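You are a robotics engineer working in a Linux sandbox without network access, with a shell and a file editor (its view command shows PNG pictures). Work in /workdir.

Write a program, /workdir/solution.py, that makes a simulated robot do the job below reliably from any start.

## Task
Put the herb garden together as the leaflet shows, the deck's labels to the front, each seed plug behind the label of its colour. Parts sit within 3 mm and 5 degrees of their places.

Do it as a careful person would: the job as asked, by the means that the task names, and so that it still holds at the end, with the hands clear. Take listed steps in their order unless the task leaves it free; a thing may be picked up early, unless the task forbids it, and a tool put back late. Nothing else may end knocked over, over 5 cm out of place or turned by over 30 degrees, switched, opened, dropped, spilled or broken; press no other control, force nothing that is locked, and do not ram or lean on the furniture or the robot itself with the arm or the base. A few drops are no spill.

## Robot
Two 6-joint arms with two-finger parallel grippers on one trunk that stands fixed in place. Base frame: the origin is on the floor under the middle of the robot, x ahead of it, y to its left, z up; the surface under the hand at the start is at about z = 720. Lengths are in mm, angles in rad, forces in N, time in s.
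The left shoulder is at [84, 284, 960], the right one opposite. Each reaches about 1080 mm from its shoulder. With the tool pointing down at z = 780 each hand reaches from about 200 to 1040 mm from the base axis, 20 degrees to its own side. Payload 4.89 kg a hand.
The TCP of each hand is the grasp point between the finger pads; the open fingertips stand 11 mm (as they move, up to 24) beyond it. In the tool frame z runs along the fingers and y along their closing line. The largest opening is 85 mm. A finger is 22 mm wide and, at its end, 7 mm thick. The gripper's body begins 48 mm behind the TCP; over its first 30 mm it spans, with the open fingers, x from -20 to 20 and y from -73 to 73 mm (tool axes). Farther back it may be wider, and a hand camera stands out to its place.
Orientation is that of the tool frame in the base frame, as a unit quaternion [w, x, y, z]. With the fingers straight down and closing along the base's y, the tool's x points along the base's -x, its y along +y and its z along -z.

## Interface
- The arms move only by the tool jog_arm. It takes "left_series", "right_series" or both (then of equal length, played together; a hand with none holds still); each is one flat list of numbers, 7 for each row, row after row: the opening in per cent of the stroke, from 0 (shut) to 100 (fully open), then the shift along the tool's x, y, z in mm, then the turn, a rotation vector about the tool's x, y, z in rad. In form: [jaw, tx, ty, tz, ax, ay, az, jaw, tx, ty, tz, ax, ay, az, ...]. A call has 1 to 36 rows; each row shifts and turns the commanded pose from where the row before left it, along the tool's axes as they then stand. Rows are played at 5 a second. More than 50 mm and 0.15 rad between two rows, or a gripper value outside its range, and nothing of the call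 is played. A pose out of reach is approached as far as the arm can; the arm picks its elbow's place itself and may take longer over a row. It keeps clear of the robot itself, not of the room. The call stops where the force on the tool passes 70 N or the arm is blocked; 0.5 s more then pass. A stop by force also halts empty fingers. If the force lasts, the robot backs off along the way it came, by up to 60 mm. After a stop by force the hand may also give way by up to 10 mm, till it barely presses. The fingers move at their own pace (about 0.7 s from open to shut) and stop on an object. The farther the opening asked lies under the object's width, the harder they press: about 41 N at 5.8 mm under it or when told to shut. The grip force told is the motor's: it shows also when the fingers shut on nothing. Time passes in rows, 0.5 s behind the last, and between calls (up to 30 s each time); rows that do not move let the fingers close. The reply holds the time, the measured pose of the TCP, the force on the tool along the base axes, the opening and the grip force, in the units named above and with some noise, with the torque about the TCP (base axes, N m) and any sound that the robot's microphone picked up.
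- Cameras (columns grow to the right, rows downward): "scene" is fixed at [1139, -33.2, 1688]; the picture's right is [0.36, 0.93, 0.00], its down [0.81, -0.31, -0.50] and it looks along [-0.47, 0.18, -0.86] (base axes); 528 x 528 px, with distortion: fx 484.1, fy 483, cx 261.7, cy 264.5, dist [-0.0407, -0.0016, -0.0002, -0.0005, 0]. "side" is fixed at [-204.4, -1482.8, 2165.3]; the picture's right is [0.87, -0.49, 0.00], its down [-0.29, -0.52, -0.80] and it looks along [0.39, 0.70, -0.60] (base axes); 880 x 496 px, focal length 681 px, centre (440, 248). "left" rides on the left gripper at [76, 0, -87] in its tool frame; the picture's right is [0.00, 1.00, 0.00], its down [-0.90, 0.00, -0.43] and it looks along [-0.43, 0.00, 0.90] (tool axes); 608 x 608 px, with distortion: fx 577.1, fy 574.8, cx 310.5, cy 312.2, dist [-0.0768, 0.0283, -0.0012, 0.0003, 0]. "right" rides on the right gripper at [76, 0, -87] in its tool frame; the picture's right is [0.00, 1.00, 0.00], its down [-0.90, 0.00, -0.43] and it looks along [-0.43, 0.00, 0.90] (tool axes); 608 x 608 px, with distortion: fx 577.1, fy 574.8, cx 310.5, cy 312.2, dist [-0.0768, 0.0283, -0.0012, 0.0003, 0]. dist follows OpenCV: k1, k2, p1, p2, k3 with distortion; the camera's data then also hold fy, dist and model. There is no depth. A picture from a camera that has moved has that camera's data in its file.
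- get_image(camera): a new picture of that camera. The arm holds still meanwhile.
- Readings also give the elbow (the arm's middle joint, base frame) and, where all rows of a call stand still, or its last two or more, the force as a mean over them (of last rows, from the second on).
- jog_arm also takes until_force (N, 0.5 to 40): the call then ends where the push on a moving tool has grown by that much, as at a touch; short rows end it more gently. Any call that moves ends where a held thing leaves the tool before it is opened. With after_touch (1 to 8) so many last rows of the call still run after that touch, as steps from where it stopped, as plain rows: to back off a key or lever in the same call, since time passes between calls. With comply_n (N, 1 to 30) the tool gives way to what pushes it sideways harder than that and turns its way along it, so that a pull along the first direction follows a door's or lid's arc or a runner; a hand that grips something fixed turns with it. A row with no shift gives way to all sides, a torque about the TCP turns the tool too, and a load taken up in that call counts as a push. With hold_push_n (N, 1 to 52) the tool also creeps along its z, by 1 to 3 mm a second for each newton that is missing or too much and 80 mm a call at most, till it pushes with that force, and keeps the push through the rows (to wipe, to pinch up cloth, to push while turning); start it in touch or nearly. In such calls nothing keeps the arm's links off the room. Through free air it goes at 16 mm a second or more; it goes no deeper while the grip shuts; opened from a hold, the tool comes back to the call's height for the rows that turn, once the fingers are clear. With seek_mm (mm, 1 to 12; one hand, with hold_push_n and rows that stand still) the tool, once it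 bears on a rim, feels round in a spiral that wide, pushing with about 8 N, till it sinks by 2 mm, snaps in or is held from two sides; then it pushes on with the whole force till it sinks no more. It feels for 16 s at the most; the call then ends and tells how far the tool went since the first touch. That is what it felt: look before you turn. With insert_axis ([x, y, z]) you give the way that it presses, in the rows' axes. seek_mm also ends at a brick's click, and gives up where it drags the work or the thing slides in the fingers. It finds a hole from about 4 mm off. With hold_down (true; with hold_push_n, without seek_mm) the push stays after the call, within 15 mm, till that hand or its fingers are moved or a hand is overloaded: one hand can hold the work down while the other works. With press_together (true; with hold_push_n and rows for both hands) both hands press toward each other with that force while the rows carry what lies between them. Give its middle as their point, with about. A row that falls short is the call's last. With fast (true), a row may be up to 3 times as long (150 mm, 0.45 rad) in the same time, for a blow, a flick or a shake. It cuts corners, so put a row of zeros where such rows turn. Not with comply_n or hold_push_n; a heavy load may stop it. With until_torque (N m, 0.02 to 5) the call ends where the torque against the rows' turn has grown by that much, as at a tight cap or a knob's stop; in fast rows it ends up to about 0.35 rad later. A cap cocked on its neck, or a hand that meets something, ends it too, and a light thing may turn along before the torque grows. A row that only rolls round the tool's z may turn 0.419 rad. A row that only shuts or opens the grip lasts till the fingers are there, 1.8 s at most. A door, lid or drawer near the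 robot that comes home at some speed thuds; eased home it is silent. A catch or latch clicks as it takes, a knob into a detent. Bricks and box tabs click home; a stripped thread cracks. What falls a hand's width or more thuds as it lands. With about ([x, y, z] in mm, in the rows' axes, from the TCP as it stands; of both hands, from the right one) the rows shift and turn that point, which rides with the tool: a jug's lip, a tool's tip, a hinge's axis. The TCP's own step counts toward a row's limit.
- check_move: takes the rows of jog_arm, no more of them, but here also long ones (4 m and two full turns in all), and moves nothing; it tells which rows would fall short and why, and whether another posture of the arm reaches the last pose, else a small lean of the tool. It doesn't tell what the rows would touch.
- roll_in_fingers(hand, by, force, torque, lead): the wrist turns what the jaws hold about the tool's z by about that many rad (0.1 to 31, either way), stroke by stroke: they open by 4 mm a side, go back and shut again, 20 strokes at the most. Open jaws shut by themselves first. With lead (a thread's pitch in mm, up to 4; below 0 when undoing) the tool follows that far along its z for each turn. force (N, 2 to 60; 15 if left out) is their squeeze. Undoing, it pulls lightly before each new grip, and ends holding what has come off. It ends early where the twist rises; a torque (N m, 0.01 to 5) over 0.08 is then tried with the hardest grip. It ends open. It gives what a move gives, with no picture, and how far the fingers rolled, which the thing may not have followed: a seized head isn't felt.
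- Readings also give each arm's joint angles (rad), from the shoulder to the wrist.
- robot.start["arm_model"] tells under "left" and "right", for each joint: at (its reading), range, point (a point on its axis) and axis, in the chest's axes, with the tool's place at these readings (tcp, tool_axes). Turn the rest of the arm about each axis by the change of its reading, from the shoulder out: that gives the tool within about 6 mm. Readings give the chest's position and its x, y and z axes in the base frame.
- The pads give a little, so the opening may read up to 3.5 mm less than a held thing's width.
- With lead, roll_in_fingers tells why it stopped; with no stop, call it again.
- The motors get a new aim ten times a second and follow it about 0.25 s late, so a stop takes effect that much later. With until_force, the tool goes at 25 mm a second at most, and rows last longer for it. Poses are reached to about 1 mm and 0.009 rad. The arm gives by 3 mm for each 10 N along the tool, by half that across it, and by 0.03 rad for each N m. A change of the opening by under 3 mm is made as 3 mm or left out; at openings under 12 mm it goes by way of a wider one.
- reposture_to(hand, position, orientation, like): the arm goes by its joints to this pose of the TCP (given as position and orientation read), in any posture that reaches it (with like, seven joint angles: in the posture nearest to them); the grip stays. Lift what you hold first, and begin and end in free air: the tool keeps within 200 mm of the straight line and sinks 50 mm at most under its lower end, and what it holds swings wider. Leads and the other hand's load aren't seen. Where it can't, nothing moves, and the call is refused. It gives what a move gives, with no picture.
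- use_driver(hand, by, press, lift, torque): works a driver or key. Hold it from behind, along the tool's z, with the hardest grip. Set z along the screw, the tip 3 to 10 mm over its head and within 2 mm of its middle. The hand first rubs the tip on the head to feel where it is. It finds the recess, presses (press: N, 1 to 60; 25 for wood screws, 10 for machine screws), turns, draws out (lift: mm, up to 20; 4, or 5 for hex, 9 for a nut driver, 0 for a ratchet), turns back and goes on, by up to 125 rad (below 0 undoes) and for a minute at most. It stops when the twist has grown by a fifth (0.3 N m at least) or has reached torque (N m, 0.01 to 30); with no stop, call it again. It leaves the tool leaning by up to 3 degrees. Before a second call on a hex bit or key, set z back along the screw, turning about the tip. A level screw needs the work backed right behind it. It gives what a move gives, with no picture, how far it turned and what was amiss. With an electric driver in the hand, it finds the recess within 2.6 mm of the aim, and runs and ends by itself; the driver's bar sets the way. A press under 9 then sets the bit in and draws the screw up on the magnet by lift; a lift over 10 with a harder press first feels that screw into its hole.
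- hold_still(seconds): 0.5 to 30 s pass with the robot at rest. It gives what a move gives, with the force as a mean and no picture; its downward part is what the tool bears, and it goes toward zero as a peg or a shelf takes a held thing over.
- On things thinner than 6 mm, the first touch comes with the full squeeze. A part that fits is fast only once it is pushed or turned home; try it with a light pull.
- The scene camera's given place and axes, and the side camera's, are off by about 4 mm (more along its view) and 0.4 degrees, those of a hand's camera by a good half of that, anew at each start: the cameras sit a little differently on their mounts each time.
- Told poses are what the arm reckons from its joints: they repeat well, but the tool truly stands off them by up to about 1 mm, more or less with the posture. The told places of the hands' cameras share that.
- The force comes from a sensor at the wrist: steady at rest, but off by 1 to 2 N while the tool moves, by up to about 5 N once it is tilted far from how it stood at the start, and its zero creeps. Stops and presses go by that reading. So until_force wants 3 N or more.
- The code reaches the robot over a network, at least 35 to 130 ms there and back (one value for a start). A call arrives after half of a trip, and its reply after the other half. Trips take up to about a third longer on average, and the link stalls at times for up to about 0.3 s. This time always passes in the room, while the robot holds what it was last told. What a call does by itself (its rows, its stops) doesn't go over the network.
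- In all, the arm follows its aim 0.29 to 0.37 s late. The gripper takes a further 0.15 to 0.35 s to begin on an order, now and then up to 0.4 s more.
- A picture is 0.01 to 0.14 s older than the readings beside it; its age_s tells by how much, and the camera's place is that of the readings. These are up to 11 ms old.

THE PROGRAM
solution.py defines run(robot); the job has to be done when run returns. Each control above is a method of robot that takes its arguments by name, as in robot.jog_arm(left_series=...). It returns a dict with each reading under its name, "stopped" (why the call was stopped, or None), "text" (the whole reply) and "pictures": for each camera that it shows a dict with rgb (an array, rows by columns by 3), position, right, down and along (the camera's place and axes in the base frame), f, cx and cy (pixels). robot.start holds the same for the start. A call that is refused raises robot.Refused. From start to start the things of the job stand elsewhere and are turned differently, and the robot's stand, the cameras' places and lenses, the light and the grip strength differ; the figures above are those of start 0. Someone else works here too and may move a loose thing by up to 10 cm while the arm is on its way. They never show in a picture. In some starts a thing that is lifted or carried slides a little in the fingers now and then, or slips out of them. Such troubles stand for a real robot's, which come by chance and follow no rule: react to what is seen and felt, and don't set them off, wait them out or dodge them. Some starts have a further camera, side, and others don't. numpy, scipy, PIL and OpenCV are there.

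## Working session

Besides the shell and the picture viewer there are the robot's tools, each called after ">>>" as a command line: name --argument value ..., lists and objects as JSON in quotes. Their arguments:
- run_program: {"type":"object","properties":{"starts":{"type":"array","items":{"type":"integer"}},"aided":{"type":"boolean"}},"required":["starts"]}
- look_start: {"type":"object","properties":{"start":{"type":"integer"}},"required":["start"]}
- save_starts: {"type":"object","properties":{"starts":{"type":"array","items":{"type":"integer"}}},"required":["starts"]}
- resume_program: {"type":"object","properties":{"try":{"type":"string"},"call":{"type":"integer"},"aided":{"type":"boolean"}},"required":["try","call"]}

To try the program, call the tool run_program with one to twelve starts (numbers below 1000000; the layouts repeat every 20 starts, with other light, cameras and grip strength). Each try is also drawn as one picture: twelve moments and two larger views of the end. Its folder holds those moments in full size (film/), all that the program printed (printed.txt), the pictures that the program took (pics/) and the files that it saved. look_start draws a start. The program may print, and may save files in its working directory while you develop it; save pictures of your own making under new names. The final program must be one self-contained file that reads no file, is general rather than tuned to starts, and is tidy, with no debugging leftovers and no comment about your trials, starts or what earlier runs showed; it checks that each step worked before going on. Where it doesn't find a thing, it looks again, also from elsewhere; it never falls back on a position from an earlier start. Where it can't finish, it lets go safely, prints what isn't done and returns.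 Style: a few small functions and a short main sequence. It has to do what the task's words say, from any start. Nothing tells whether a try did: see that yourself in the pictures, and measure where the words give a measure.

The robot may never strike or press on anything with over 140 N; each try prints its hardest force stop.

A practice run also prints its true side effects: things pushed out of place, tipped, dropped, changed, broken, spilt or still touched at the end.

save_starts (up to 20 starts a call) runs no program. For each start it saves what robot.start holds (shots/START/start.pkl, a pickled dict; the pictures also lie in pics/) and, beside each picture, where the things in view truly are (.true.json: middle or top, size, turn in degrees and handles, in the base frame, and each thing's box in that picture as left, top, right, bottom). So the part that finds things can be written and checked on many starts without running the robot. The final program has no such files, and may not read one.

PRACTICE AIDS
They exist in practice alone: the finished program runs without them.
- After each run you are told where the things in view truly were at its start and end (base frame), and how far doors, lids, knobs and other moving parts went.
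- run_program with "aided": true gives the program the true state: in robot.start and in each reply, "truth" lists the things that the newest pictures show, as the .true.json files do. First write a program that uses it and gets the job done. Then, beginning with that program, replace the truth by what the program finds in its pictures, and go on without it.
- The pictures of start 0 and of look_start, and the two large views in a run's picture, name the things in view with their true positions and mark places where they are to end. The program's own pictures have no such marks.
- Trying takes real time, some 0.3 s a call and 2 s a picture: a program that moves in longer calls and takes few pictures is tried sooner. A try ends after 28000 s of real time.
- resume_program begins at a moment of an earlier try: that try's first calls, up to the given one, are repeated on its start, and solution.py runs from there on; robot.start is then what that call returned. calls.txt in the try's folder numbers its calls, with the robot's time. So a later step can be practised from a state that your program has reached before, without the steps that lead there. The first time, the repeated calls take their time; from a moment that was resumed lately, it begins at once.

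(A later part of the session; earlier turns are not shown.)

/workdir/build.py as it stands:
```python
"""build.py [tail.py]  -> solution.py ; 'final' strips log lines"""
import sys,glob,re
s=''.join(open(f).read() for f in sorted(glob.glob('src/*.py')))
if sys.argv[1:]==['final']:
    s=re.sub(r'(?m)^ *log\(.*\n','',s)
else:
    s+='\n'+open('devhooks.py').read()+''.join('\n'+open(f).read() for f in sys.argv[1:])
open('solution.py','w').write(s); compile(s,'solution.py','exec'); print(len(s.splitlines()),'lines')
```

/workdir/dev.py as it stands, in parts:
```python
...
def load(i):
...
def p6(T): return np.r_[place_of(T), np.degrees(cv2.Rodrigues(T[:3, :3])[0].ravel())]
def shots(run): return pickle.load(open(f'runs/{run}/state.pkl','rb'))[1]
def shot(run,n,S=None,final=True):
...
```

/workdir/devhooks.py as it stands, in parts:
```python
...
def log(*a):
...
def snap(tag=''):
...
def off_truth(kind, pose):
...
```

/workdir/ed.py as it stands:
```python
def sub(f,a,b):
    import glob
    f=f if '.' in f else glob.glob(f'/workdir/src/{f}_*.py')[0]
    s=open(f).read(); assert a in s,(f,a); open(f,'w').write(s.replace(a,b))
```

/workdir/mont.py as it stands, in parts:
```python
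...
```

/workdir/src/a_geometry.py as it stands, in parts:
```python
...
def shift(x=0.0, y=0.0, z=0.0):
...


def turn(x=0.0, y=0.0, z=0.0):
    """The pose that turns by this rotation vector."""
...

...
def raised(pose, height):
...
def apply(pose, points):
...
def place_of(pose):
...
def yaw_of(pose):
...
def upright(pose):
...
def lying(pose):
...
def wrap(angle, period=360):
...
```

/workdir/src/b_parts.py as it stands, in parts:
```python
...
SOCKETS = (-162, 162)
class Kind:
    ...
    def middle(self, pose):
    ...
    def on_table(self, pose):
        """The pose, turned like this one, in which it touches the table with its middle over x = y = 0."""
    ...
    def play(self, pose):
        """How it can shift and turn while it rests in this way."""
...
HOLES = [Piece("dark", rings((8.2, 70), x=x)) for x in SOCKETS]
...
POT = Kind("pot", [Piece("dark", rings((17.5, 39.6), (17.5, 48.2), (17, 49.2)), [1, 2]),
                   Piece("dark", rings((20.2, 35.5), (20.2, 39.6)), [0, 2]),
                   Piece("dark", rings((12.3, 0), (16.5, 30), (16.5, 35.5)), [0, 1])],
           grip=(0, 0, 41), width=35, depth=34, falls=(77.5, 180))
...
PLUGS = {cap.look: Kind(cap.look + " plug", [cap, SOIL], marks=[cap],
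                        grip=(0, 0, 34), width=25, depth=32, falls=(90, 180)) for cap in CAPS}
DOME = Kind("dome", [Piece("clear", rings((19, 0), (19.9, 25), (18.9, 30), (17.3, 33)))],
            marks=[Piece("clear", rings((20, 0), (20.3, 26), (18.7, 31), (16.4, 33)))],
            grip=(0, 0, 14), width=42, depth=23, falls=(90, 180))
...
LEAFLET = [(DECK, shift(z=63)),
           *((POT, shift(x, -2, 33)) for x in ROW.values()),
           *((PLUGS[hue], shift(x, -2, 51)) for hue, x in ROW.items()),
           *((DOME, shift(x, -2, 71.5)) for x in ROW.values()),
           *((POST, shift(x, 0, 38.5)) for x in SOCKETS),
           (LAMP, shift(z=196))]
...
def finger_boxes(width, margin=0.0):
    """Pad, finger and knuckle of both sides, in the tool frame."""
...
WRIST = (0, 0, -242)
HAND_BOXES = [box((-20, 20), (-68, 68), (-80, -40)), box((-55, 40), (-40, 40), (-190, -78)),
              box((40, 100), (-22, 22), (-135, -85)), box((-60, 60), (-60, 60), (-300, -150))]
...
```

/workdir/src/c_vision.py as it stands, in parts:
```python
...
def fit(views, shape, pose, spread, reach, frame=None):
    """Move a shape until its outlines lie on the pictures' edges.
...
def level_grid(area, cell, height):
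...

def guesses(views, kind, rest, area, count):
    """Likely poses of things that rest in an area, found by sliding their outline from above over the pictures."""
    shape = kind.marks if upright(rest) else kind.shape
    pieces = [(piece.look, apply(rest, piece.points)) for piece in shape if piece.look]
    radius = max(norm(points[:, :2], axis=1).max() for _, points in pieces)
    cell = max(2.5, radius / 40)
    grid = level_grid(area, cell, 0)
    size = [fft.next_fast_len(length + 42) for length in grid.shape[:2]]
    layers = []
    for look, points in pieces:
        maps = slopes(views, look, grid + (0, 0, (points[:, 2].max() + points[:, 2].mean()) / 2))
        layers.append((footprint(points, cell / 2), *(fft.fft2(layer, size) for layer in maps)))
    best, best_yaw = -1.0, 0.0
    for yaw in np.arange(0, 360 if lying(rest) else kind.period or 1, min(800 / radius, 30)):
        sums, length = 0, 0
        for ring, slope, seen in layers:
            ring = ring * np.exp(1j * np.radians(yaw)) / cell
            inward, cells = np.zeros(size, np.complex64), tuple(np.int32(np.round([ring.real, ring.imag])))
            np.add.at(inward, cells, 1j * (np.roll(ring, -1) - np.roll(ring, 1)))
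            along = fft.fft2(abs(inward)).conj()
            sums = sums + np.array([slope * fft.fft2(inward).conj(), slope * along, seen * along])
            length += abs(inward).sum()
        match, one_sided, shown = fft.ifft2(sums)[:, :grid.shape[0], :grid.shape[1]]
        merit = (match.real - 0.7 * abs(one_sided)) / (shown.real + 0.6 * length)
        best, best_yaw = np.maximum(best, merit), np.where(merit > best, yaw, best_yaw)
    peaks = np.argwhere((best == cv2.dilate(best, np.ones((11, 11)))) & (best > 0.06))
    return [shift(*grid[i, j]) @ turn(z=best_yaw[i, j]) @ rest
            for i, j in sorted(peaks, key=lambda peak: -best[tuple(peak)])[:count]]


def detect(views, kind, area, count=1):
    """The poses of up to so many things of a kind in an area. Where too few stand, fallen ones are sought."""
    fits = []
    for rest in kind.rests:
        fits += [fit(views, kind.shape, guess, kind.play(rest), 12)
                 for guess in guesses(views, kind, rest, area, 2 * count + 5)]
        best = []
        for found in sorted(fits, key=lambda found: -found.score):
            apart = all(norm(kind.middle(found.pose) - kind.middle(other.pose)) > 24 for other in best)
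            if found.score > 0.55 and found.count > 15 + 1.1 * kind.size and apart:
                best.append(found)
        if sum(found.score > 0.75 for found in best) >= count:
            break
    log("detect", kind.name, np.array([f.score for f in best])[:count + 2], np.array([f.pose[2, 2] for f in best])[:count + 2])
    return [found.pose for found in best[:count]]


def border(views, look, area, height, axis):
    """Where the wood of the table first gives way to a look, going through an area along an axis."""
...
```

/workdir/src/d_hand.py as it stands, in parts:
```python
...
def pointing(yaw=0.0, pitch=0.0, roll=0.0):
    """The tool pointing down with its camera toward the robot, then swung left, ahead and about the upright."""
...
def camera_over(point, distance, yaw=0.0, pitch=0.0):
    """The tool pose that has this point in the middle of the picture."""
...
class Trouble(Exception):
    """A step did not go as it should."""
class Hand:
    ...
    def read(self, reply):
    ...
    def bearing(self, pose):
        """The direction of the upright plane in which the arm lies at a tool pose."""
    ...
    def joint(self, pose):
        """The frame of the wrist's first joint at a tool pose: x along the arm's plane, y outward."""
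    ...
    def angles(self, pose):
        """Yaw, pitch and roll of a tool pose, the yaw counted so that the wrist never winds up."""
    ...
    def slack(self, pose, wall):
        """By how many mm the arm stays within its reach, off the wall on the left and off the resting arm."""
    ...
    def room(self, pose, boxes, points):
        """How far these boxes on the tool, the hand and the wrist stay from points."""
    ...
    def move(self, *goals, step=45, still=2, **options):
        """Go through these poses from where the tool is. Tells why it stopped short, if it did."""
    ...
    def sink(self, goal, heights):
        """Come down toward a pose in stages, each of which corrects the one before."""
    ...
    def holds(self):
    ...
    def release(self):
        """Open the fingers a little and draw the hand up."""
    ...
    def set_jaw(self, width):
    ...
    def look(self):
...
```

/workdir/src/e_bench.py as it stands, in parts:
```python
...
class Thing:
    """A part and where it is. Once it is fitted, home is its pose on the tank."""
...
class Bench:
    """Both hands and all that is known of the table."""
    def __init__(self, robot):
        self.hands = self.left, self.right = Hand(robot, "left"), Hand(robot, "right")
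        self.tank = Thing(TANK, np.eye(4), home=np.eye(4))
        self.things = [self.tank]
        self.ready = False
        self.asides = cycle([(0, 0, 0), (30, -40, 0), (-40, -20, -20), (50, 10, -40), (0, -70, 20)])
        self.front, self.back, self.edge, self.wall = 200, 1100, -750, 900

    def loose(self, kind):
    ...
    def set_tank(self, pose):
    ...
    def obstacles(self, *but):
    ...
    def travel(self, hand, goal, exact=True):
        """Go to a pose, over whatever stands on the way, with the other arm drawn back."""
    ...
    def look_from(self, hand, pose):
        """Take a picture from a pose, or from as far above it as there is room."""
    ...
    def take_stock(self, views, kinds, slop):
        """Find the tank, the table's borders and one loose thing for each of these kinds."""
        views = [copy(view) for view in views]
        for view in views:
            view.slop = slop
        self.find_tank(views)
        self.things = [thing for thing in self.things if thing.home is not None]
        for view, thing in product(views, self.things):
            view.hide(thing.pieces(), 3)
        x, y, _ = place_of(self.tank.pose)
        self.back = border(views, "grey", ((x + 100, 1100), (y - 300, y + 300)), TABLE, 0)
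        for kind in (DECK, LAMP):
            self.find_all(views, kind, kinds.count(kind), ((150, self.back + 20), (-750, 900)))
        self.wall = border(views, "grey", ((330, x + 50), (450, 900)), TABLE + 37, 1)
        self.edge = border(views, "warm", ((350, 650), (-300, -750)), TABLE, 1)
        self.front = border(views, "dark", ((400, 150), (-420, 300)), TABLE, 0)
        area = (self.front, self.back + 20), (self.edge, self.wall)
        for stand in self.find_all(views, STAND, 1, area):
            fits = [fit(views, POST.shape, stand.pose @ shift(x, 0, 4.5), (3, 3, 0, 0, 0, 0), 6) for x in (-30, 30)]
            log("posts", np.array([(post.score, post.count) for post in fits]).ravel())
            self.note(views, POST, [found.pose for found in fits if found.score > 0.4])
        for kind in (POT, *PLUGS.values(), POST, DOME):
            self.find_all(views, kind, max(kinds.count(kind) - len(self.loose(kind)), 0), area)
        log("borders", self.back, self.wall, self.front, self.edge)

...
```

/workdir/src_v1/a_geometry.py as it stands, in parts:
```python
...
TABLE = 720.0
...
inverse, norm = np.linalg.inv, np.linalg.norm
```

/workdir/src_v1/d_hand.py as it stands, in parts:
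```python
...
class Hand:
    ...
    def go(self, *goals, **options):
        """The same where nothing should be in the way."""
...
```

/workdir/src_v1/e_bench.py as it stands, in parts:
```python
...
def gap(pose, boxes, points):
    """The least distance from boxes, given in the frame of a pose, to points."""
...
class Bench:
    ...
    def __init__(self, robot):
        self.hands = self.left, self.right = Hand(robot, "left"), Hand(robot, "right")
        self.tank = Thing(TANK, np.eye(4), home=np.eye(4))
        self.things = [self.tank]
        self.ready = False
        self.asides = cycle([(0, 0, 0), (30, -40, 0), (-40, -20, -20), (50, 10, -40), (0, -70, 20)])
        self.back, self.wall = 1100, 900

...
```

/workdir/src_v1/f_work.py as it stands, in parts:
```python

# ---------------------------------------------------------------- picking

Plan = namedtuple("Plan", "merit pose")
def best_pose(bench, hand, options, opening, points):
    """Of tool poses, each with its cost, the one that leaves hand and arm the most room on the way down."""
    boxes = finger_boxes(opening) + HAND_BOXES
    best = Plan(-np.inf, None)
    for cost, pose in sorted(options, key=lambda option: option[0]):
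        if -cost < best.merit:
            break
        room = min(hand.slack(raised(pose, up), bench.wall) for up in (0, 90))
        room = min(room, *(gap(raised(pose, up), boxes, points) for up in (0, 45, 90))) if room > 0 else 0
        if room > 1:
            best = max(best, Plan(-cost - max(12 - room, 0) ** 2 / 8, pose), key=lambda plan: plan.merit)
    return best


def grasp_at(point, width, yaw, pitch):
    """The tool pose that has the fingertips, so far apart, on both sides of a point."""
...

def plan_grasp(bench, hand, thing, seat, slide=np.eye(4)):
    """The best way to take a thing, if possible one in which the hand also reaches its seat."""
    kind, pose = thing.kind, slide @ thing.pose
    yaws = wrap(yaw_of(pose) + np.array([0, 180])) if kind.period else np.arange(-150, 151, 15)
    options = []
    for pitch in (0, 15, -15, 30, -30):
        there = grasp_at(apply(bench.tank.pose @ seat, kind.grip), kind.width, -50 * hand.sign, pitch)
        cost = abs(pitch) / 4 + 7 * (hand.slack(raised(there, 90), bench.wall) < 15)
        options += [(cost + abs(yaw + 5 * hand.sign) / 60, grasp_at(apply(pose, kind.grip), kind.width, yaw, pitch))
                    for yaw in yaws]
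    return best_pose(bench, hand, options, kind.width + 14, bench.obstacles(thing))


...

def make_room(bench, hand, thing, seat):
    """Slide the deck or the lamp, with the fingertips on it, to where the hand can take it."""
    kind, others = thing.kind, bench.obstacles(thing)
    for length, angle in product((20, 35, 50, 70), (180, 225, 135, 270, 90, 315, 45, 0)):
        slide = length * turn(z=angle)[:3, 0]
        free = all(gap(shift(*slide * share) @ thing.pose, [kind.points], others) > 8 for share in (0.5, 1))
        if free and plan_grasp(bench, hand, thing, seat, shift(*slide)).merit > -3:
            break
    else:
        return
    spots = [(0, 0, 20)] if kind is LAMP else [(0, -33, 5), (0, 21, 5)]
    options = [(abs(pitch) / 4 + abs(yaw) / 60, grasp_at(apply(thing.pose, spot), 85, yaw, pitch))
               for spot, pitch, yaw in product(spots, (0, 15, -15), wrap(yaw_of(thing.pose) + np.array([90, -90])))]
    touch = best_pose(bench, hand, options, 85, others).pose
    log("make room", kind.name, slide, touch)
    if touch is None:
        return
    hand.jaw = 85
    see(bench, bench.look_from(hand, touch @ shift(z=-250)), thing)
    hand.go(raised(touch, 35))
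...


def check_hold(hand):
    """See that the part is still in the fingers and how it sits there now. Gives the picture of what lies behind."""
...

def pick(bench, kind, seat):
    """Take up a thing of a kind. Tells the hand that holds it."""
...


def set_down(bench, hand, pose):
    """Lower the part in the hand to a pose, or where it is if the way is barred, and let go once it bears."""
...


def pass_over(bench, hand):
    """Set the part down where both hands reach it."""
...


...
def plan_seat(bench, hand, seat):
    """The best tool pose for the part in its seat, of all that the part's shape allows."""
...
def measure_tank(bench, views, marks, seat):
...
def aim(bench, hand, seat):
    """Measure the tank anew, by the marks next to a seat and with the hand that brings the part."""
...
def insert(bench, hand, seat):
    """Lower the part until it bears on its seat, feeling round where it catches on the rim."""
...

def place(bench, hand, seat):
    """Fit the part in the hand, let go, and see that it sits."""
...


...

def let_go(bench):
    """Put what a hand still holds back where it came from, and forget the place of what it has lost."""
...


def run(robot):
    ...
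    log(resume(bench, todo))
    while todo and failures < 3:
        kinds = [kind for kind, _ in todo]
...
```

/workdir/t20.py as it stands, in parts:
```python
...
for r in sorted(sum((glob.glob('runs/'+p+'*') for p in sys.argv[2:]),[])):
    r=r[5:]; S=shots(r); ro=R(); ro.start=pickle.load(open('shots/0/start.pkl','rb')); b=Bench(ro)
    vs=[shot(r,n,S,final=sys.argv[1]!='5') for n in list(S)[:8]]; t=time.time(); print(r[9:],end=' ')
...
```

View /workdir/v/a.png

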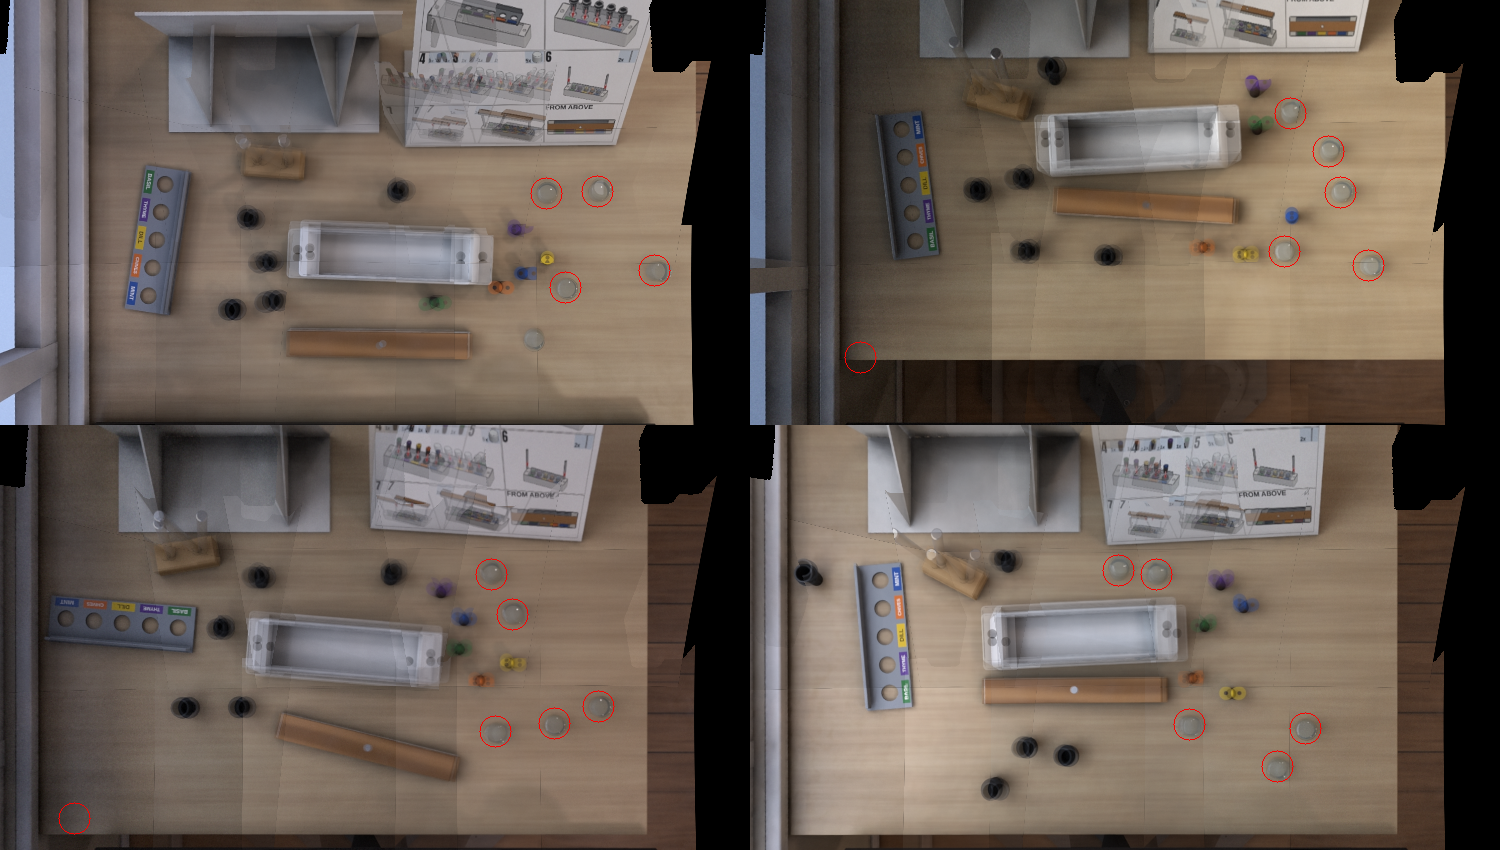

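```bash
cd /workdir && python3 - <<'E'
from ed import sub
sub('e','''        self.front = border(views, "dark", ((400, 150), (-420, 300)), TABLE, 0)
        area = (self.front, self.back + 20), (self.edge, self.wall)
''','''        area = (200, self.back + 20), (edge, self.wall)
''')
sub('e','self.edge = border','edge = border')
sub('e','self.front, self.back, self.edge, self.wall = 200, 1100, -750, 900','self.back, self.wall = 1100, 900')
sub('e',', self.front, self.edge)',', edge)')
sub('e','((150, self.back + 20), (-750, 900))','((200, self.back + 20), (-700, 900))')
sub('c','kind.play(rest), 12)','kind.play(rest), 24 if kind.period else 12)')
sub('e','slop=5','slop=8')
s=open('t20.py').read().replace("'5'","'8'"); open('t20.py','w').write(s)
E
cat > t22.py <<'E'
from dev import *
import dev,inspect
src=open('src/c_vision.py').read(); src=src[src.index('def guesses'):src.index('def detect')].replace("    return [shift(*grid","    print(kind.name[:3],np.int32(100*np.sort(best[tuple(peaks.T)])[::-1][(count-5)//2-1:][:2]),end=' ')\n    return [shift(*grid")
exec(src,dev.__dict__)
class R: pass
dev.log=lambda *a:None
kinds=[k for k,_ in LEAFLET]
for r in sorted(sum((glob.glob('runs/'+p+'*') for p in sys.argv[1:]),[])):
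    r=r[5:]; S=shots(r); ro=R(); ro.start=pickle.load(open('shots/0/start.pkl','rb')); b=Bench(ro)
    vs=[shot(r,n,S) for n in list(S)[:8]]; print(r[9:],end=' ')
    try: b.take_stock(vs,kinds,3)
    except Trouble as e: pass
    print()
E
python3 t20.py 8 016 017 > o1.txt 2>&1 & python3 t22.py 016 017 > o2.txt 2>&1; wait; cat o1.txt o2.txt
```

```text
0 tan 99 dec 98 lam 99 sta 93 posts [0.98 0.99] [ 883  748 -441] 6s
12 tan 90,68 dec 99 lam 74 sta 93 posts [0.89 0.98] [ 785  700 -490] 5s
3 tan 99 dec 99 lam 99,67 sta 91,73 posts [0.92 0.97] [ 888  564 -750] 6s
6 tan 99 dec 98 lam 99,70 sta 89 posts [0.84 0.72] [ 815  607 -592] 6s
1 tan 100 dec 98 lam 99 sta 92,61 posts [0.95 0.97] [ 835  700 -493] 6s
12 tan 89,68 dec 99 lam 75 sta 93 posts [0.88 0.97] [ 785  700 -490] 5s
2 tan 99 dec 100 lam 99,63 sta 91 posts [0.91 0.89] [ 711  561 -750] 5s
4 tan 97 dec 99 lam 99,68 sta 94,63 posts [0.78 0.98] [ 883  607 -589] 6s
5 tan 98 dec 98 lam 99 sta 92 posts [0.99 0.98] [ 764  658 -541] 6s
7 tan 97,59 dec 91 lam 99,56 sta 95,61 posts [0.99 0.93] [ 783  655 -544] 6s
8 tan 88 dec 99 lam 95,63 sta 89,77 posts [0.96 1.  ] [ 832  561 -750] 6s
9 tan 99 dec 98 lam 99,59 sta 92 posts [0.79 0.81] [ 930  561 -750] 6s
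0 tan [55 32] dec [52 15] lam [59 47] sta [31 27] pot [39 38] gre [60 16] pur [59 15] yel [59 15] ora [59 14] blu [58 16] dom [53 29] 
12 tan [53 41] dec [48 16] lam [61 34] sta [37 18] pot [55 26] gre [60 12] pur [58 16] yel [61 14] ora [58  6] blu [60 19] dom [57 22] 
3 tan [43 26] dec [46 16] lam [60 53] sta [33 25] pot [46 30] gre [61  6] pur [60  6] yel [61  6] ora [59 16] blu [61 10] dom [52 34] 
6 tan [53 44] dec [45 16] lam [55 54] sta [35 16] pot [51 29] gre [60] pur [60] yel [61] ora [61 10] blu [60  8] dom [54 23] 
1 tan [52 35] dec [44 15] lam [61 26] sta [30 24] pot [50 42] gre [59  9] pur [59 13] yel [59 12] ora [60 33] blu [60 15] dom [57 35] 
12 tan [54 42] dec [48 16] lam [61 47] sta [38 28] pot [55 26] gre [61 12] pur [58 16] yel [61 14] ora [58] blu [59 18] dom [57 23] 
2 tan [58 35] dec [47 16] lam [60 54] sta [35 26] pot [54 25] gre [59  6] pur [60  6] yel [61  6] ora [61] blu [60 11] dom [57 19] 
4 tan [43 22] dec [42 15] lam [60 52] sta [32 26] pot [44 27] gre [59 15] pur [59 15] yel [61 17] ora [59 18] blu [61 17] dom [52 29] 
5 tan [56 33] dec [51 13] lam [57 53] sta [26 17] pot [44 31] gre [61] pur [59] yel [59] ora [57 11] blu [60 14] dom [56 17] 
7 tan [58 30] dec [42 16] lam [60 54] sta [34 16] pot [50 24] gre [59  8] pur [59 12] yel [60 10] ora [61 29] blu [60 18] dom [58 37] 
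8 tan [44 37] 
9 tan [41 31] dec [45 15] lam [60 54] sta [31 24] pot [46 35] gre [55 12] pur [55 13] yel [56 15] yel [26 22] yel [24 22] ora [54 18] blu [58 15] dom [50 36] 
```

```bash
cd /workdir && python3 - <<'E'
from ed import sub
sub('c','best > 0.06','best > 0.15')
s=open('src/f_work.py').read()
def rep(a,b,new):
    global s
    i=s.index(a); j=s.index(b,i+1); s=s[:i]+new+s[j:]
s=s.replace("    boxes = finger_boxes(opening) + HAND_BOXES\n    best = Plan(-np.inf, None)\n","    fingers, best = finger_boxes(opening), Plan(-np.inf, None)\n").replace("gap(raised(pose, up), boxes, points)","hand.room(raised(pose, up), fingers, points)")
rep('def plan_grasp','def make_room','''def standing_grasps(bench, hand, kind, pose, seat):
    """Grasps from above. Those are cheapest in which the hand also reaches the seat."""
    yaws = wrap(yaw_of(pose) + np.array([0, 180])) if kind.period else np.arange(-150, 151, 15)
    for pitch in (0, 15, -15, 30, -30):
        there = grasp_at(apply(bench.tank.pose @ seat, kind.grip), kind.width, -50 * hand.sign, pitch)
        cost = abs(pitch) / 4 + 7 * (hand.slack(raised(there, 90), bench.wall) < 15)
        for yaw in yaws:
            yield cost + abs(yaw + 5 * hand.sign) / 60, grasp_at(apply(pose, kind.grip), kind.width, yaw, pitch)


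def fallen_grasps(kind, pose):
    """Grasps from which a quarter turn of the hand raises the part's top, or at least one to carry it by."""
    point = np.maximum(apply(pose, kind.grip), (-np.inf, -np.inf, TABLE + 0.8 * kind.size))
    headings = [np.degrees(np.arctan2(pose[1, 2], pose[0, 2]))] if lying(pose) else range(0, 360, 30)
    for heading, (side, pitch) in product(headings, ((180, 40), (0, -50), (180, 0), (0, 0))):
        yaw = wrap(heading + side)
        grasp = grasp_at(point, kind.width, yaw, pitch) @ shift(z=0.6 * kind.size)
        yield 5 + 6 * (pitch == 0) + abs(yaw) / 60, grasp


def opening_for(thing):
    return thing.kind.width + (14 if upright(thing.pose) else 20)


def plan_grasp(bench, hand, thing, seat, slide=np.eye(4)):
    kind, pose = thing.kind, slide @ thing.pose
    options = standing_grasps(bench, hand, kind, pose, seat) if upright(pose) else fallen_grasps(kind, pose)
    return best_pose(bench, hand, options, opening_for(thing), bench.obstacles(thing))


def choose(bench, kind, seat):
    """The hand and the thing of a kind that go best together."""
    def merit(pair):
        hand, thing = pair
        across = max(-hand.sign * (thing.pose[1, 3] + bench.tank.pose[1, 3]), 0)
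        way = norm(place_of(hand.pose - thing.pose))
        return max(plan_grasp(bench, hand, thing, seat).merit, -99) - across / 200 - way / 500

    if not bench.loose(kind):
        raise Trouble(f"no {kind.name} is to be seen")
    return max(product(bench.hands, bench.loose(kind)), key=merit)


def see(bench, view, thing, rests=()):
    """Correct the pose of a loose thing by a close picture. It may turn out to rest in one of these other ways."""
    def settle(pose):
        return fit([view], kind.marks if upright(pose) or kind is DOME else kind.shape, pose, kind.play(pose), 16)

    kind = thing.kind
    found, spot = settle(thing.pose), shift(*kind.middle(thing.pose)[:2])
    others = [settle(spot @ turn(z=yaw) @ rest) for rest in rests if found.score < 0.85
              for yaw in range(0, 360, 20 if lying(rest) else 360)]
    log("see", kind.name, place_of(found.pose - thing.pose), found.score, *(x for o in sorted(others, key=lambda o: -o.score)[:1] for x in ("other", o.score, o.pose[:3, 2] @ thing.pose[:3, 2])), off_truth(kind, found.pose))
    found = max([found, *others], key=lambda other: other.score + 0.12 * (other is found))
    if found.score < 0.4:
        bench.things.remove(thing)
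        raise Trouble(f"the {kind.name} is no longer where it was")
    thing.pose = found.pose


''')
rep('def pick','def set_down','''def take(hand, thing, grasp):
    """Close the fingers that have come down round a thing, and lift it."""
    hand.set_jaw(max(thing.kind.width - 10, 0))
    hand.load, hand.source = thing, thing.pose
    hand.hold = inverse(shift(*place_of(hand.pose - grasp)) @ grasp) @ thing.pose
    if not hand.holds():
        raise Trouble(f"the fingers have missed the {thing.kind.name}")
    hand.go(raised(hand.pose, 60), step=20)
    check_hold(hand)


def pick(bench, kind, seat):
    """Take up a thing of a kind. Tells the hand that holds it."""
    def planned():
        pose = plan_grasp(bench, hand, thing, seat).pose
        if pose is None:
            raise Trouble(f"there is no room to take the {kind.name}")
        return pose

    hand, thing = choose(bench, kind, seat)
    if kind.period and plan_grasp(bench, hand, thing, seat).merit < -5:
        make_room(bench, hand, thing, seat)
    hand.jaw = opening_for(thing)
    if upright(thing.pose):
        station = planned() @ shift(z=-90 - kind.size * bool(kind.period))
    else:
        station = camera_over(kind.middle(thing.pose), 180 + kind.height, hand.angles(planned())[0])
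    see(bench, bench.look_from(hand, station), thing, kind.rests)
    hand.jaw, grasp = opening_for(thing), planned()
    log("PICK", kind.name, hand.side, place_of(thing.pose), thing.pose[:3, 2], plan_grasp(bench, hand, thing, seat).merit, hand.angles(grasp))
    bench.travel(hand, raised(grasp, 40))
    hand.sink(grasp, (15, 0))
    see(bench, hand.look(), thing)
    take(hand, thing, grasp)
    return hand


''')
rep('def pass_over','# ------','''def set_aside(bench, hand):
    """Set the part down where there is room for either hand. A fallen one gets a quarter turn toward upright."""
    kind, points = hand.load.kind, bench.obstacles(hand.load)
    _, pitch, _ = hand.angles(hand.pose)
    if abs(pitch) > 35:
        pitch -= np.sign(pitch) * np.degrees(np.arccos(max(hand.load.pose[2, 2], 0)))
    options = []
    for x, y, yaw in product(np.arange(400, bench.back - 60, 30), range(-330, 451, 30), (0, 45, -45, 90, -90)):
        pose = shift(x, y) @ kind.on_table(pointing(yaw, pitch) @ hand.hold)
        crowding = max(70 - gap(pose, [kind.points], points), 0)
        if crowding < 60:
            options.append((crowding ** 2 / 200 + np.hypot(x - 520, y) / 100 + abs(yaw) / 60, pose @ inverse(hand.hold)))
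    tool = best_pose(bench, hand, options, kind.width + 14, points).pose
    if tool is None:
        raise Trouble(f"there is no room to set the {kind.name} down")
    log("ASIDE", kind.name, place_of(tool), hand.angles(tool), (tool @ hand.hold)[:3, 2])
    set_down(bench, hand, tool @ hand.hold)


''')
rep('def place(','def let_go','''def feel_top(hand, thing):
    """By how much a round part stands proud of its seat, felt with the fingertips on its top."""
    hand.jaw = thing.kind.width - 16
    touch = grasp_at(apply(thing.pose, (0, 0, thing.kind.height)), hand.jaw, *hand.angles(hand.pose)[:2])
    hand.go(raised(touch, 20), step=20)
    hand.move(raised(touch, -8), step=3, until_force=4)
    proud = hand.pose[2, 3] - touch[2, 3]
    hand.go(raised(touch, 50))
    return proud


def sits(bench, hand, thing, seat):
    """Whether a part that has been let go is in its seat. Deck and lamp are looked at, the others are felt."""
    kind, thing.pose = thing.kind, bench.tank.pose @ seat
    if not kind.period:
        proud = feel_top(hand, thing)
        log("after", proud)
        thing.pose = raised(thing.pose, max(proud, 0))
        return abs(proud) < 3.5
    view = bench.look_from(hand, camera_over(place_of(thing.pose), 400))
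    measure_tank(bench, [view], HOLES, seat)
    found = fit([view], kind.marks, bench.tank.pose @ seat, (2, 2, 2, 1, 1, 0.5), 8)
    error = inverse(bench.tank.pose @ seat) @ found.pose
    log("after", error, found.score, off_truth(kind, thing.pose))
    return found.score > 0.5 and norm(place_of(error)) < 6


def place(bench, hand, seat):
    """Fit the part in the hand, let go, and take it up for another go if it does not sit."""
    thing = hand.load
    for _ in range(3):
        aim(bench, hand, seat)
        insert(bench, hand, seat)
        hand.release()
        if sits(bench, hand, thing, seat):
            thing.home, thing.pose = seat, bench.tank.pose @ seat
            log(snap(thing.kind.name))
            return
        log("AFTERBAD")
        hand.jaw, grasp = thing.kind.width + 10, thing.pose @ inverse(hand.hold)
        bench.travel(hand, raised(grasp, 40))
        hand.sink(grasp, (15, 0))
        take(hand, thing, grasp)
    raise Trouble(f"the {thing.kind.name} does not stay in its seat")


def assemble(bench, kind, seat):
    """Bring one part from the table to its seat, by way of a free spot where it takes a new grip or the other hand."""
    for _ in range(5):
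        hand = pick(bench, kind, seat)
        tool = plan_seat(bench, hand, seat) if upright(hand.source) else None
        if tool is not None:
            return place(bench, hand, inverse(bench.tank.pose) @ tool @ hand.hold)
        set_aside(bench, hand)
    raise Trouble(f"there is no room to fit the {kind.name}")


''')
s=s.replace('failures < 3','failures < 5')
open('src/f_work.py','w').write(s)
E
sed -n '/^def set_down/,/^def set_aside/p' src/f_work.py
```

```text
def set_down(bench, hand, pose):
    """Lower the part in the hand to a pose, or where it is if the way is barred, and let go once it bears."""
    goal = pose @ inverse(hand.hold)
    with suppress(Trouble):
        bench.travel(hand, raised(goal, 45))
        hand.sink(goal, [35])
    hand.move(raised(hand.pose, goal[2, 3] - hand.pose[2, 3] - 5), step=3, until_force=5)
    hand.release()


def set_aside(bench, hand):
```

```bash
cd /workdir && python3 - <<'E'
from ed import sub
sub('f','''    """Lower the part in the hand to a pose, or where it is if the way is barred, and let go once it bears."""
    goal = pose @ inverse(hand.hold)
    with suppress(Trouble):
        bench.travel(hand, raised(goal, 45))
        hand.sink(goal, [35])
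    hand.move(raised(hand.pose, goal[2, 3] - hand.pose[2, 3] - 5), step=3, until_force=5)
''','''    """Lower the part in the hand to a pose on the table, and let go once it bears."""
    goal = pose @ inverse(hand.hold)
    bench.travel(hand, raised(goal, 45))
    hand.sink(goal, [35])
    hand.move(raised(goal, -5), step=3, until_force=5)
''')
sub('f','''        if hand.holds():
            set_down(bench, hand, hand.source)
        elif hand.load or''','''        with suppress(Trouble):
            if hand.holds():
                set_down(bench, hand, hand.source)
        if hand.holds():
            hand.move(raised(hand.pose, TABLE - hand.pose[2, 3]), step=4, until_force=5)
        if hand.load or''')
sub('f','''    """Correct the pose of a loose thing by a close picture. It may''','''    """The pose of a loose thing in a close picture. It may''')
sub('f','''no longer where it was")
    thing.pose = found.pose''','''no longer where it was")
    return found.pose''')
sub('f','    see(bench, bench.look_from(hand, station), thing, kind.rests)','    thing.pose = see(bench, bench.look_from(hand, station), thing, kind.rests)')
sub('f','''    see(bench, hand.look(), thing)
    hand.move(raised(touch, -4)''','''    thing.pose = see(bench, hand.look(), thing)
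    hand.move(raised(touch, -4)''')
E
ls shots; cat > t23.py <<'E'
# offline: calibration stations on 20 layouts, righting plans
from dev import *
import dev
class R: pass
dev.log=lambda *a:None
rng=np.random.default_rng(0)
for i in range(20):
    r=R(); r.start=pickle.load(open(f'shots/{i}/start.pkl','rb')); b=Bench(r)
    T=json.load(open(glob.glob(f'shots/{i}/pics/*scene.true.json')[0])); T=T if isinstance(T,list) else T['things']
    t=[x for x in T if 'tank' in x['name']]
    if not t: print(i,'no tank'); continue
    t=t[0]; b.set_tank(shift(*t['centre'][:2],720)@turn(z=t['yaw'])); b.back,b.wall=t['centre'][0]+190,565
    out=[]
    for h in b.hands:
        out+=[[int(min(h.slack(camera_over(apply(b.tank.pose,(x,0,70)),d,y),b.wall) for y,d in ((-60, 280), (-60, 160), (0, 160), (60, 160), (60, 280)))) for x in SOCKETS]]
    P=b.tank.pose@turn(z=180*(yaw_of(b.tank.pose)>0))
    out+=[[int(b.right.slack(camera_over(apply(P,(109,-50,35)),280,0,p),565)) for p in (0,20)]]
    for x in T:
        k=POT if 'pot' in x['name'] else DOME if 'dome' in x['name'] else PLUGS['blue'] if 'plug' in x['name'] else None
        if k: b.things.append(Thing(k,shift(*x['centre'][:2],720)))
    t0=time.time()
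    def sd(bench,hand,pose): hand.load.pose=shift(*hand.load.kind.middle(pose)[:2])@hand.load.kind.on_table(pose); out.append('>%d,%d,%d'%(*place_of(pose)[:2],hand.angles(pose@inverse(hand.hold))[0])); hand.load=None
    dev.set_down=sd
    for th in rng.choice(b.things[1:],2,replace=False):
        k=th.kind; th.pose=shift(*place_of(th.pose)[:2])@turn(z=rng.uniform(0,360))@k.rests[rng.integers(1,3)]; out.append('|'+k.name[-4:])
        for n in range(5):
            if upright(th.pose): break
            h=max(b.hands,key=lambda h:plan_grasp(b,h,th,np.eye(4)).merit); m,g=plan_grasp(b,h,th,np.eye(4))
            if g is None: out.append('NONE'); break
            out.append('%s%d/%d'%(h.side[0].upper(),*h.angles(g)[:2].round())); h.pose,h.load,h.hold=g,th,inverse(g)@th.pose; set_aside(b,h)
    print(i,np.int32(t['centre'][:2]),*out,'%.0fs'%(time.time()-t0))
E
python3 t23.py
```

```text
0
1
10
11
12
13
14
15
16
17
18
19
2
3
4
5
6
7
8
9
0 [677 182] [64, 139] [-119, 115] [167, 161] |dome R15/0 >443,60,0 L0/-50 >460,60,0 |dome R6/-50 >400,-30,0 2s
1 [648 156] [85, 145] [-81, 152] [205, 176] |plug L30/40 >505,-45,-44 L-45/40 >490,-29,-44 |pot L0/40 >424,90,0 L0/40 >430,90,0 2s
2 [491 -29] [173, 34] [88, 185] [185, 69] |plug R-30/0 >610,-150,0 R-90/-50 >594,374,45 L45/0 >468,329,0 L0/0 >468,330,0 L0/0 >468,330,0 |plug R60/40 >415,434,-45 L-45/0 >631,-150,0 L0/0 >631,-150,0 L0/0 >631,-150,0 L0/0 >631,-150,0 4s
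3 [704 -26] [178, -22] [24, 185] [257, 223] |pot L-117/40 >430,-59,0 |plug L0/40 >550,-81,-90 L-90/40 >400,120,0 2s
4 [704  31] [188, 24] [-22, 171] [235, 253] |plug R10/0 >498,60,0 L0/0 >498,60,0 L0/0 >498,60,0 L0/0 >498,60,0 L0/0 >498,60,0 |plug L45/0 >378,0,0 L0/0 >378,0,0 L0/0 >378,0,0 L0/0 >378,0,0 L0/0 >378,0,0 6s
5 [574  89] [139, 145] [18, 169] [266, 209] |dome L-90/40 >430,16,90 L-90/-50 >430,0,0 |plug L-1/0 >498,-240,0 L0/0 >498,-240,0 L0/0 >498,-240,0 L0/0 >498,-240,0 L0/0 >498,-240,0 3s
6 [618  20] [190, 70] [44, 183] [296, 185] |plug R60/40 >451,-330,0 R0/0 >481,120,0 L0/0 >481,120,0 L0/0 >481,120,0 L0/0 >481,120,0 |plug R30/40 >481,-270,0 R0/0 >511,-270,0 L0/0 >511,-270,0 L0/0 >511,-270,0 L0/0 >511,-270,0 5s
7 [544  64] [159, 136] [44, 169] [269, 170] |pot L0/0 >400,30,0 L0/40 >400,54,89 L90/40 >400,30,90 |dome R0/-50 >383,-90,0 L0/0 >383,-90,0 L0/0 >383,-90,0 L0/0 >383,-90,0 L0/0 >383,-90,0 4s
8 [673 -37] [184, -2] [45, 196] [293, 188] |dome R0/40 >446,0,0 L0/40 >430,0,0 |pot L0/40 >454,-120,0 L0/40 >460,-120,0 3s
9 [748  15] [155, -23] [-35, 133] [203, 281] |pot L0/-50 >495,0,0 L0/-50 >520,0,0 |plug L-39/40 >520,-120,0 2s
10 [685  27] [191, 32] [-4, 186] [252, 237] |pot L44/0 >484,-30,0 L0/40 >460,-30,0 |plug NONE 1s
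11 [542  32] [185, 120] [65, 176] [259, 146] |plug L0/40 >670,81,89 L-90/-50 >400,-90,0 |dome R-30/-50 >598,-341,44 R45/0 >653,60,0 L0/0 >653,60,0 L0/0 >653,60,0 L0/0 >653,60,0 3s
12 [634 130] [105, 112] [134, -18] [212, 219] |dome L-18/0 >536,0,0 L-180/-50 >490,30,0 |plug R-60/-50 >438,180,0 L0/0 >438,150,0 L0/0 >438,150,0 L0/0 >438,150,0 L0/0 >438,150,0 4s
13 [535  77] [148, 141] [33, 167] [262, 177] |plug L-30/40 >580,428,-90 L90/0 >378,60,0 L0/0 >378,60,0 L0/0 >378,60,0 L0/0 >378,60,0 |dome L33/-50 >520,-270,-44 3s
14 [623 153] [88, 159] [-65, 162] [222, 173] |dome L62/40 >430,29,-45 |plug L60/0 >490,120,0 L0/40 >481,-210,0 R0/40 >400,150,0 3s
15 [535  77] [148, 141] [33, 167] [262, 177] |pot R30/40 >400,125,-90 L90/-50 >400,120,0 |pot L90/-50 >375,-90,0 L0/0 >585,360,0 L0/0 >585,360,0 L0/0 >585,360,0 L0/0 >585,360,0 3s
16 [585  59] [163, 120] [33, 174] [285, 191] |pot L0/40 >544,330,0 L0/0 >454,150,0 L0/40 >400,180,45 |dome L0/40 >506,330,0 L0/0 >476,-30,0 L0/40 >490,330,0 3s
17 [698   8] [192, 6] [3, 179] [248, 237] |dome R-18/0 >503,0,0 L0/0 >503,0,0 L0/0 >503,0,0 L0/0 >503,0,0 L0/0 >503,0,0 |plug R93/40 >460,-89,0 4s
18 [677 121] [112, 101] [-70, 148] [206, 220] |pot L-90/-50 >382,42,45 L45/0 >382,42,45 L45/0 >382,42,45 L45/0 >382,42,45 L45/0 >382,42,45 |dome L-31/0 >566,60,0 L-180/-50 >400,-60,0 4s
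19 [691 125] [109, 84] [-75, 126] [189, 226] |pot NONE |plug L82/0 >541,30,0 L0/40 >490,30,0 1s
```

```bash
cd /workdir && python3 - <<'E'
from ed import sub
s=open('src/f_work.py').read()
i=s.index("    options = []\n    for x, y, yaw in product(np.arange(400"); j=s.index('# ------',i)
s=s[:i]+'''
    def cost(spot):
        x, y, yaw = spot
        crowding = max(70 - gap(shift(x, y) @ rests[yaw], [kind.points], points), 0)
        return crowding ** 3 / 5000 + np.hypot(x - 520, y) / 100 + abs(yaw) / 60

    rests = {yaw: kind.on_table(pointing(yaw, pitch) @ hand.hold) for yaw in (0, 45, -45, 90, -90)}
    for x, y, yaw in sorted(product(np.arange(400, bench.back - 60, 30), range(-360, 451, 30), rests), key=cost)[:500]:
        pose = shift(x, y) @ rests[yaw]
        grasps = [[(5, pose @ inverse(hand.hold))]] + [fallen_grasps(kind, pose)] * (not upright(pose))
        if all(best_pose(bench, hand, options, kind.width + 20, points).merit > -8 for options in grasps):
            log("ASIDE", kind.name, x, y, yaw, pitch, pose[:3, 2], gap(pose, [kind.points], points))
            return set_down(bench, hand, pose)
    raise Trouble(f"there is no room to set the {kind.name} down")


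'''+s[j:]
s=s.replace("5 + 6 * (pitch == 0)","5 + 12 * (pitch == 0)")
s=s.replace("    return thing.kind.width + (14 if upright(thing.pose) else 20)","    return 14 + (thing.kind.width if upright(thing.pose) else 2 * thing.kind.size)")
open('src/f_work.py','w').write(s)
E
sed -i "s/print(i,np.int32(t\['centre'\]\[:2\]),\*out,/print(i,*out[3:],/" t23.py; python3 t23.py
```

```text
0 |dome R15/0 >443,60,0 L0/-50 >460,60,0 |dome R6/-50 >400,-30,0 1s
1 |plug L30/40 >505,-45,-44 L-45/40 >490,-30,-45 |pot L0/40 >454,120,0 L0/40 >430,90,0 2sTraceback (most recent call last):
  File "/workdir/t23.py", line 30, in <module>
    out.append('%s%d/%d'%(h.side[0].upper(),*h.angles(g)[:2].round())); h.pose,h.load,h.hold=g,th,inverse(g)@th.pose; set_aside(b,h)
                                                                                                                      ~~~~~~~~~^^^^^
  File "src/f_work.py", line 197, in set_aside
    raise Trouble(f"there is no room to set the {kind.name} down")
dev.Trouble: there is no room to set the blue plug down
```

```bash
cd /workdir && cat > t24.py <<'E'
from dev import *
class R: pass
r=R(); r.start=pickle.load(open(f'shots/2/start.pkl','rb')); b=Bench(r); b.back=706; b.wall=565; b.set_tank(shift(491,-29,720)@turn(z=-90))
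pts=b.obstacles()
for h in b.hands:
  for x in (340,400,460,520,580,640):
    print(h.side[0],x,*[''.join('.+-#'[sum(k*(best_pose(b,h,[(0,grasp_at((x,y,732),25,yaw,p)@shift(z=7))],45,pts).merit>-3) for k,p in ((1,40),(2,-50)))] for yaw in (-135,-90,-45,0,45,90,135)) for y in range(450,-460,-100)])
for p in (40,-50):
  g=grasp_at((400,-300,732),25,0,p)@shift(z=7); print(p6(g),apply(g,WRIST),place_of(b.right.joint(g)))
E
python3 t24.py
```

```text
l 340 .---..+ +---.++ #-.-#+. #-..++. -#.++#. -++++-. .+++.-. .++..-- ++..-.- .......
l 400 .--..++ +#--.++ #+.-##. -..+... -..+..- -..+... ...+... ....... .+..-.. ....-..
l 460 .--..++ ---.+++ ++..--. ....... ....... ....... ....... ....... +...-.. .......
l 520 --..++. --++++- .+++.-- ....... ....... ....... ....... ....... ....... .+.....
l 580 --.+++. --++++- .+++.-- ....... ....... ....... ....... ....... .+..... .+...-.
l 640 --.+++. --++++. .#++.#- .#...#. .#...#. .+...#. .+...-. .+.+.-. .+...-. .......
r 340 ....... -.-..++ --.-++. .-.+++. .-++++- .#++.#- .++..-- .+#..-# +#----+ +----#.
r 400 ..-.... ..-..++ ...-++. ...+... ...+..- -..+..- ...+..- .--..+- .#---++ +#---#.
r 460 ....... .--..++ ....... ....... ....... ....... ....... .--..+. +-#.-+# +#-.-#+
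r 520 .....+. .-...+. ....... ....... ....... ....... ....... --...+. --++++- -#+.+#-
r 580 .-...+. .-..++. ....... ....... ....... ....... ....... --...+. -#.+++- -#+++#-
r 640 ....... .-..++. .-.+.+. .-...+. .#...+. .#...#. .#...#. -#.++#. -#.++#- -#+++#-
[ 393.4  -300.    748.76    0.    140.      0.  ] [ 237.84 -300.    934.14] [ 150.54 -427.35  869.98]
[ 408.49 -300.    748.45    0.   -130.      0.  ] [ 593.87 -300.    904.  ] [ 526.08 -432.26  980.6 ]
```

```bash
cd /workdir && python3 - <<'E'
from ed import sub
s=open('src/f_work.py').read()
i=s.index("\n    def cost(spot)"); j=s.index('# ------',i)
s=s[:i]+'''    options = []
    for yaw in range(-135, 136, 45):
        rest = kind.on_table(pointing(yaw, pitch) @ hand.hold)
        for x, y in level_grid(((max(bench.back - 500, 340), bench.back - 60), (bench.edge + 90, 470)), 35, 0)[..., :2].reshape(-1, 2):
            free = min(gap(shift(x, y) @ rest, [kind.points], points), 70)
            cost = (70 - free) ** 3 / 5000 + np.hypot(x - 520, y) / 100 + abs(yaw) / 60
            options += [(cost, shift(x, y) @ rest)] * int(free > 15)

    def easy(hand, grasps):
        return best_pose(bench, hand, grasps, kind.width + 20, points).merit > -8

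    for _, pose in sorted(options, key=lambda option: option[0]):
        if easy(hand, [(5, pose @ inverse(hand.hold))]):
            if upright(pose) or any(easy(other, fallen_grasps(kind, pose)) for other in bench.hands):
                log("ASIDE", kind.name, place_of(pose), hand.angles(pose @ inverse(hand.hold)), pose[:3, 2], gap(pose, [kind.points], points))
                return set_down(bench, hand, pose)
    raise Trouble(f"there is no room to set the {kind.name} down")


'''+s[j:]
open('src/f_work.py','w').write(s)
sub('e','        edge = border','        self.edge = border'); sub('e','(edge, self.wall)','(self.edge, self.wall)'); sub('e',', edge)',', self.edge)')
sub('e','self.back, self.wall = 1100, 900','self.back, self.edge, self.wall = 1100, -750, 900')
E
sed -i "s/b.back,b.wall=t\['centre'\]\[0\]+190,565/b.back,b.wall,b.edge=t['centre'][0]+200,610,-590/" t23.py; python3 t23.py
cat > x4.py <<'E'
def run(robot):
    b=Bench(robot); rng=np.random.default_rng(int(robot.start['left_position'][0]))
    for h in b.hands: h.go(raised(h.pose,1150-h.pose[2,3]),h.rest)
    out=[]
    for h in b.hands:
        h.go(shift(500,200*h.sign,1050)@pointing())
        n=0
        while n<120:
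            x,y,yaw,p=rng.uniform(300,850),rng.uniform(-550,550),rng.uniform(-180,180),rng.choice([40,-50])
            g=grasp_at((x,y,732),25,yaw,p)
            sl=min(h.slack(raised(g,u),750) for u in (0,90))
            if sl<1: continue
            n+=1
            poses=[h.pose]+h.way(h.pose,raised(g,90),45)[::-1][::2][::-1]+[raised(g,45),g]
            rows=np.array([[50,*place_of(s),*cv2.Rodrigues(s[:3,:3])[0].ravel()] for s in (inverse(a)@c for a,c in zip(poses,poses[1:]))])
            r=robot.check_move(**{h.side+'_series':rows.ravel().tolist()})
            if 'every row is in reach' not in r['text']: log(h.side,np.array([x,y,*h.angles(g)[:2],h.bearing(g),sl]).round(),len(rows),r['text'][:260])
        h.go(h.rest)
E
python3 build.py x4.py
```

```text
0 |dome R15/0 >430,60,0 L0/-50 >447,25,0 |dome R6/-50 >377,-80,0 2s
1 |plug L30/40 >503,-60,-44 L-45/40 >488,-45,-44 |pot L0/40 >442,95,0 L0/40 >453,60,0 3s
2 |plug R-30/0 >340,-10,0 L0/40 >340,11,90 L90/40 >340,-9,90 |plug R60/40 >620,-233,90 R90/40 >620,-150,-90 4s
3 |pot L63/-50 >404,-45,0 |plug L0/40 >495,-150,0 L0/40 >474,-115,0 2s
4 |plug R10/0 >452,60,0 L0/-50 >509,60,0 |plug L45/0 >388,5,-44 R135/40 >404,-115,0 3s
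5 |dome L-90/40 >356,-9,0 L0/40 >340,-9,0 |plug R-1/-50 >445,-10,0 2s
6 |plug R60/40 >361,95,0 L0/40 >375,95,0 |plug R30/40 >536,-290,0 R0/40 >340,-9,0 3s
7 |pot L-90/40 >392,-132,-44 L-45/40 >340,-9,0 |dome R0/-50 >323,95,0 L0/-50 >410,95,0 2s
8 |dome R0/40 >459,-10,0 L0/40 >443,25,0 |pot L0/40 >467,-115,0 L0/40 >478,-80,0 3s
9 |pot L0/-50 >493,-9,0 L0/-50 >518,-9,0 |plug L-39/40 >518,-115,0 2s
10 |pot L44/0 >479,-10,0 L0/40 >455,-10,0 |plug NONE 1s
11 |plug L0/40 >390,320,45 R225/-50 >410,-80,0 |dome R0/-50 >410,253,90 L-90/40 >340,305,0 2s
12 |dome L-18/0 >531,24,0 L0/40 >445,24,-45 |plug R-60/-50 >493,-325,0 R0/-50 >550,-10,0 3s
13 |plug L-30/40 >340,81,90 L90/40 >340,24,-45 |dome L33/-50 >620,-255,0 2s
14 |dome L62/40 >375,-10,0 |plug L60/0 >480,-10,0 L-30/40 >396,95,0 L0/40 >410,95,0 3s
15 |pot R30/40 >357,-62,-45 L-45/40 >340,25,0 |pot L90/-50 >322,-97,-45 L-45/-50 >375,-80,0 3s
16 |pot L0/40 >392,182,45 L45/40 >375,165,0 |dome L0/40 >531,340,0 L0/40 >515,340,0 2s
17 |dome R-18/0 >486,-9,0 L0/-50 >503,-9,0 |plug R93/40 >468,95,0 2s
18 |pot L60/40 >401,60,0 L0/40 >377,-45,0 |dome L-31/0 >568,60,0 L0/40 >377,60,0 3s
19 |pot NONE |plug L82/0 >552,25,0 L0/40 >461,25,0 1s
1145 lines
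```

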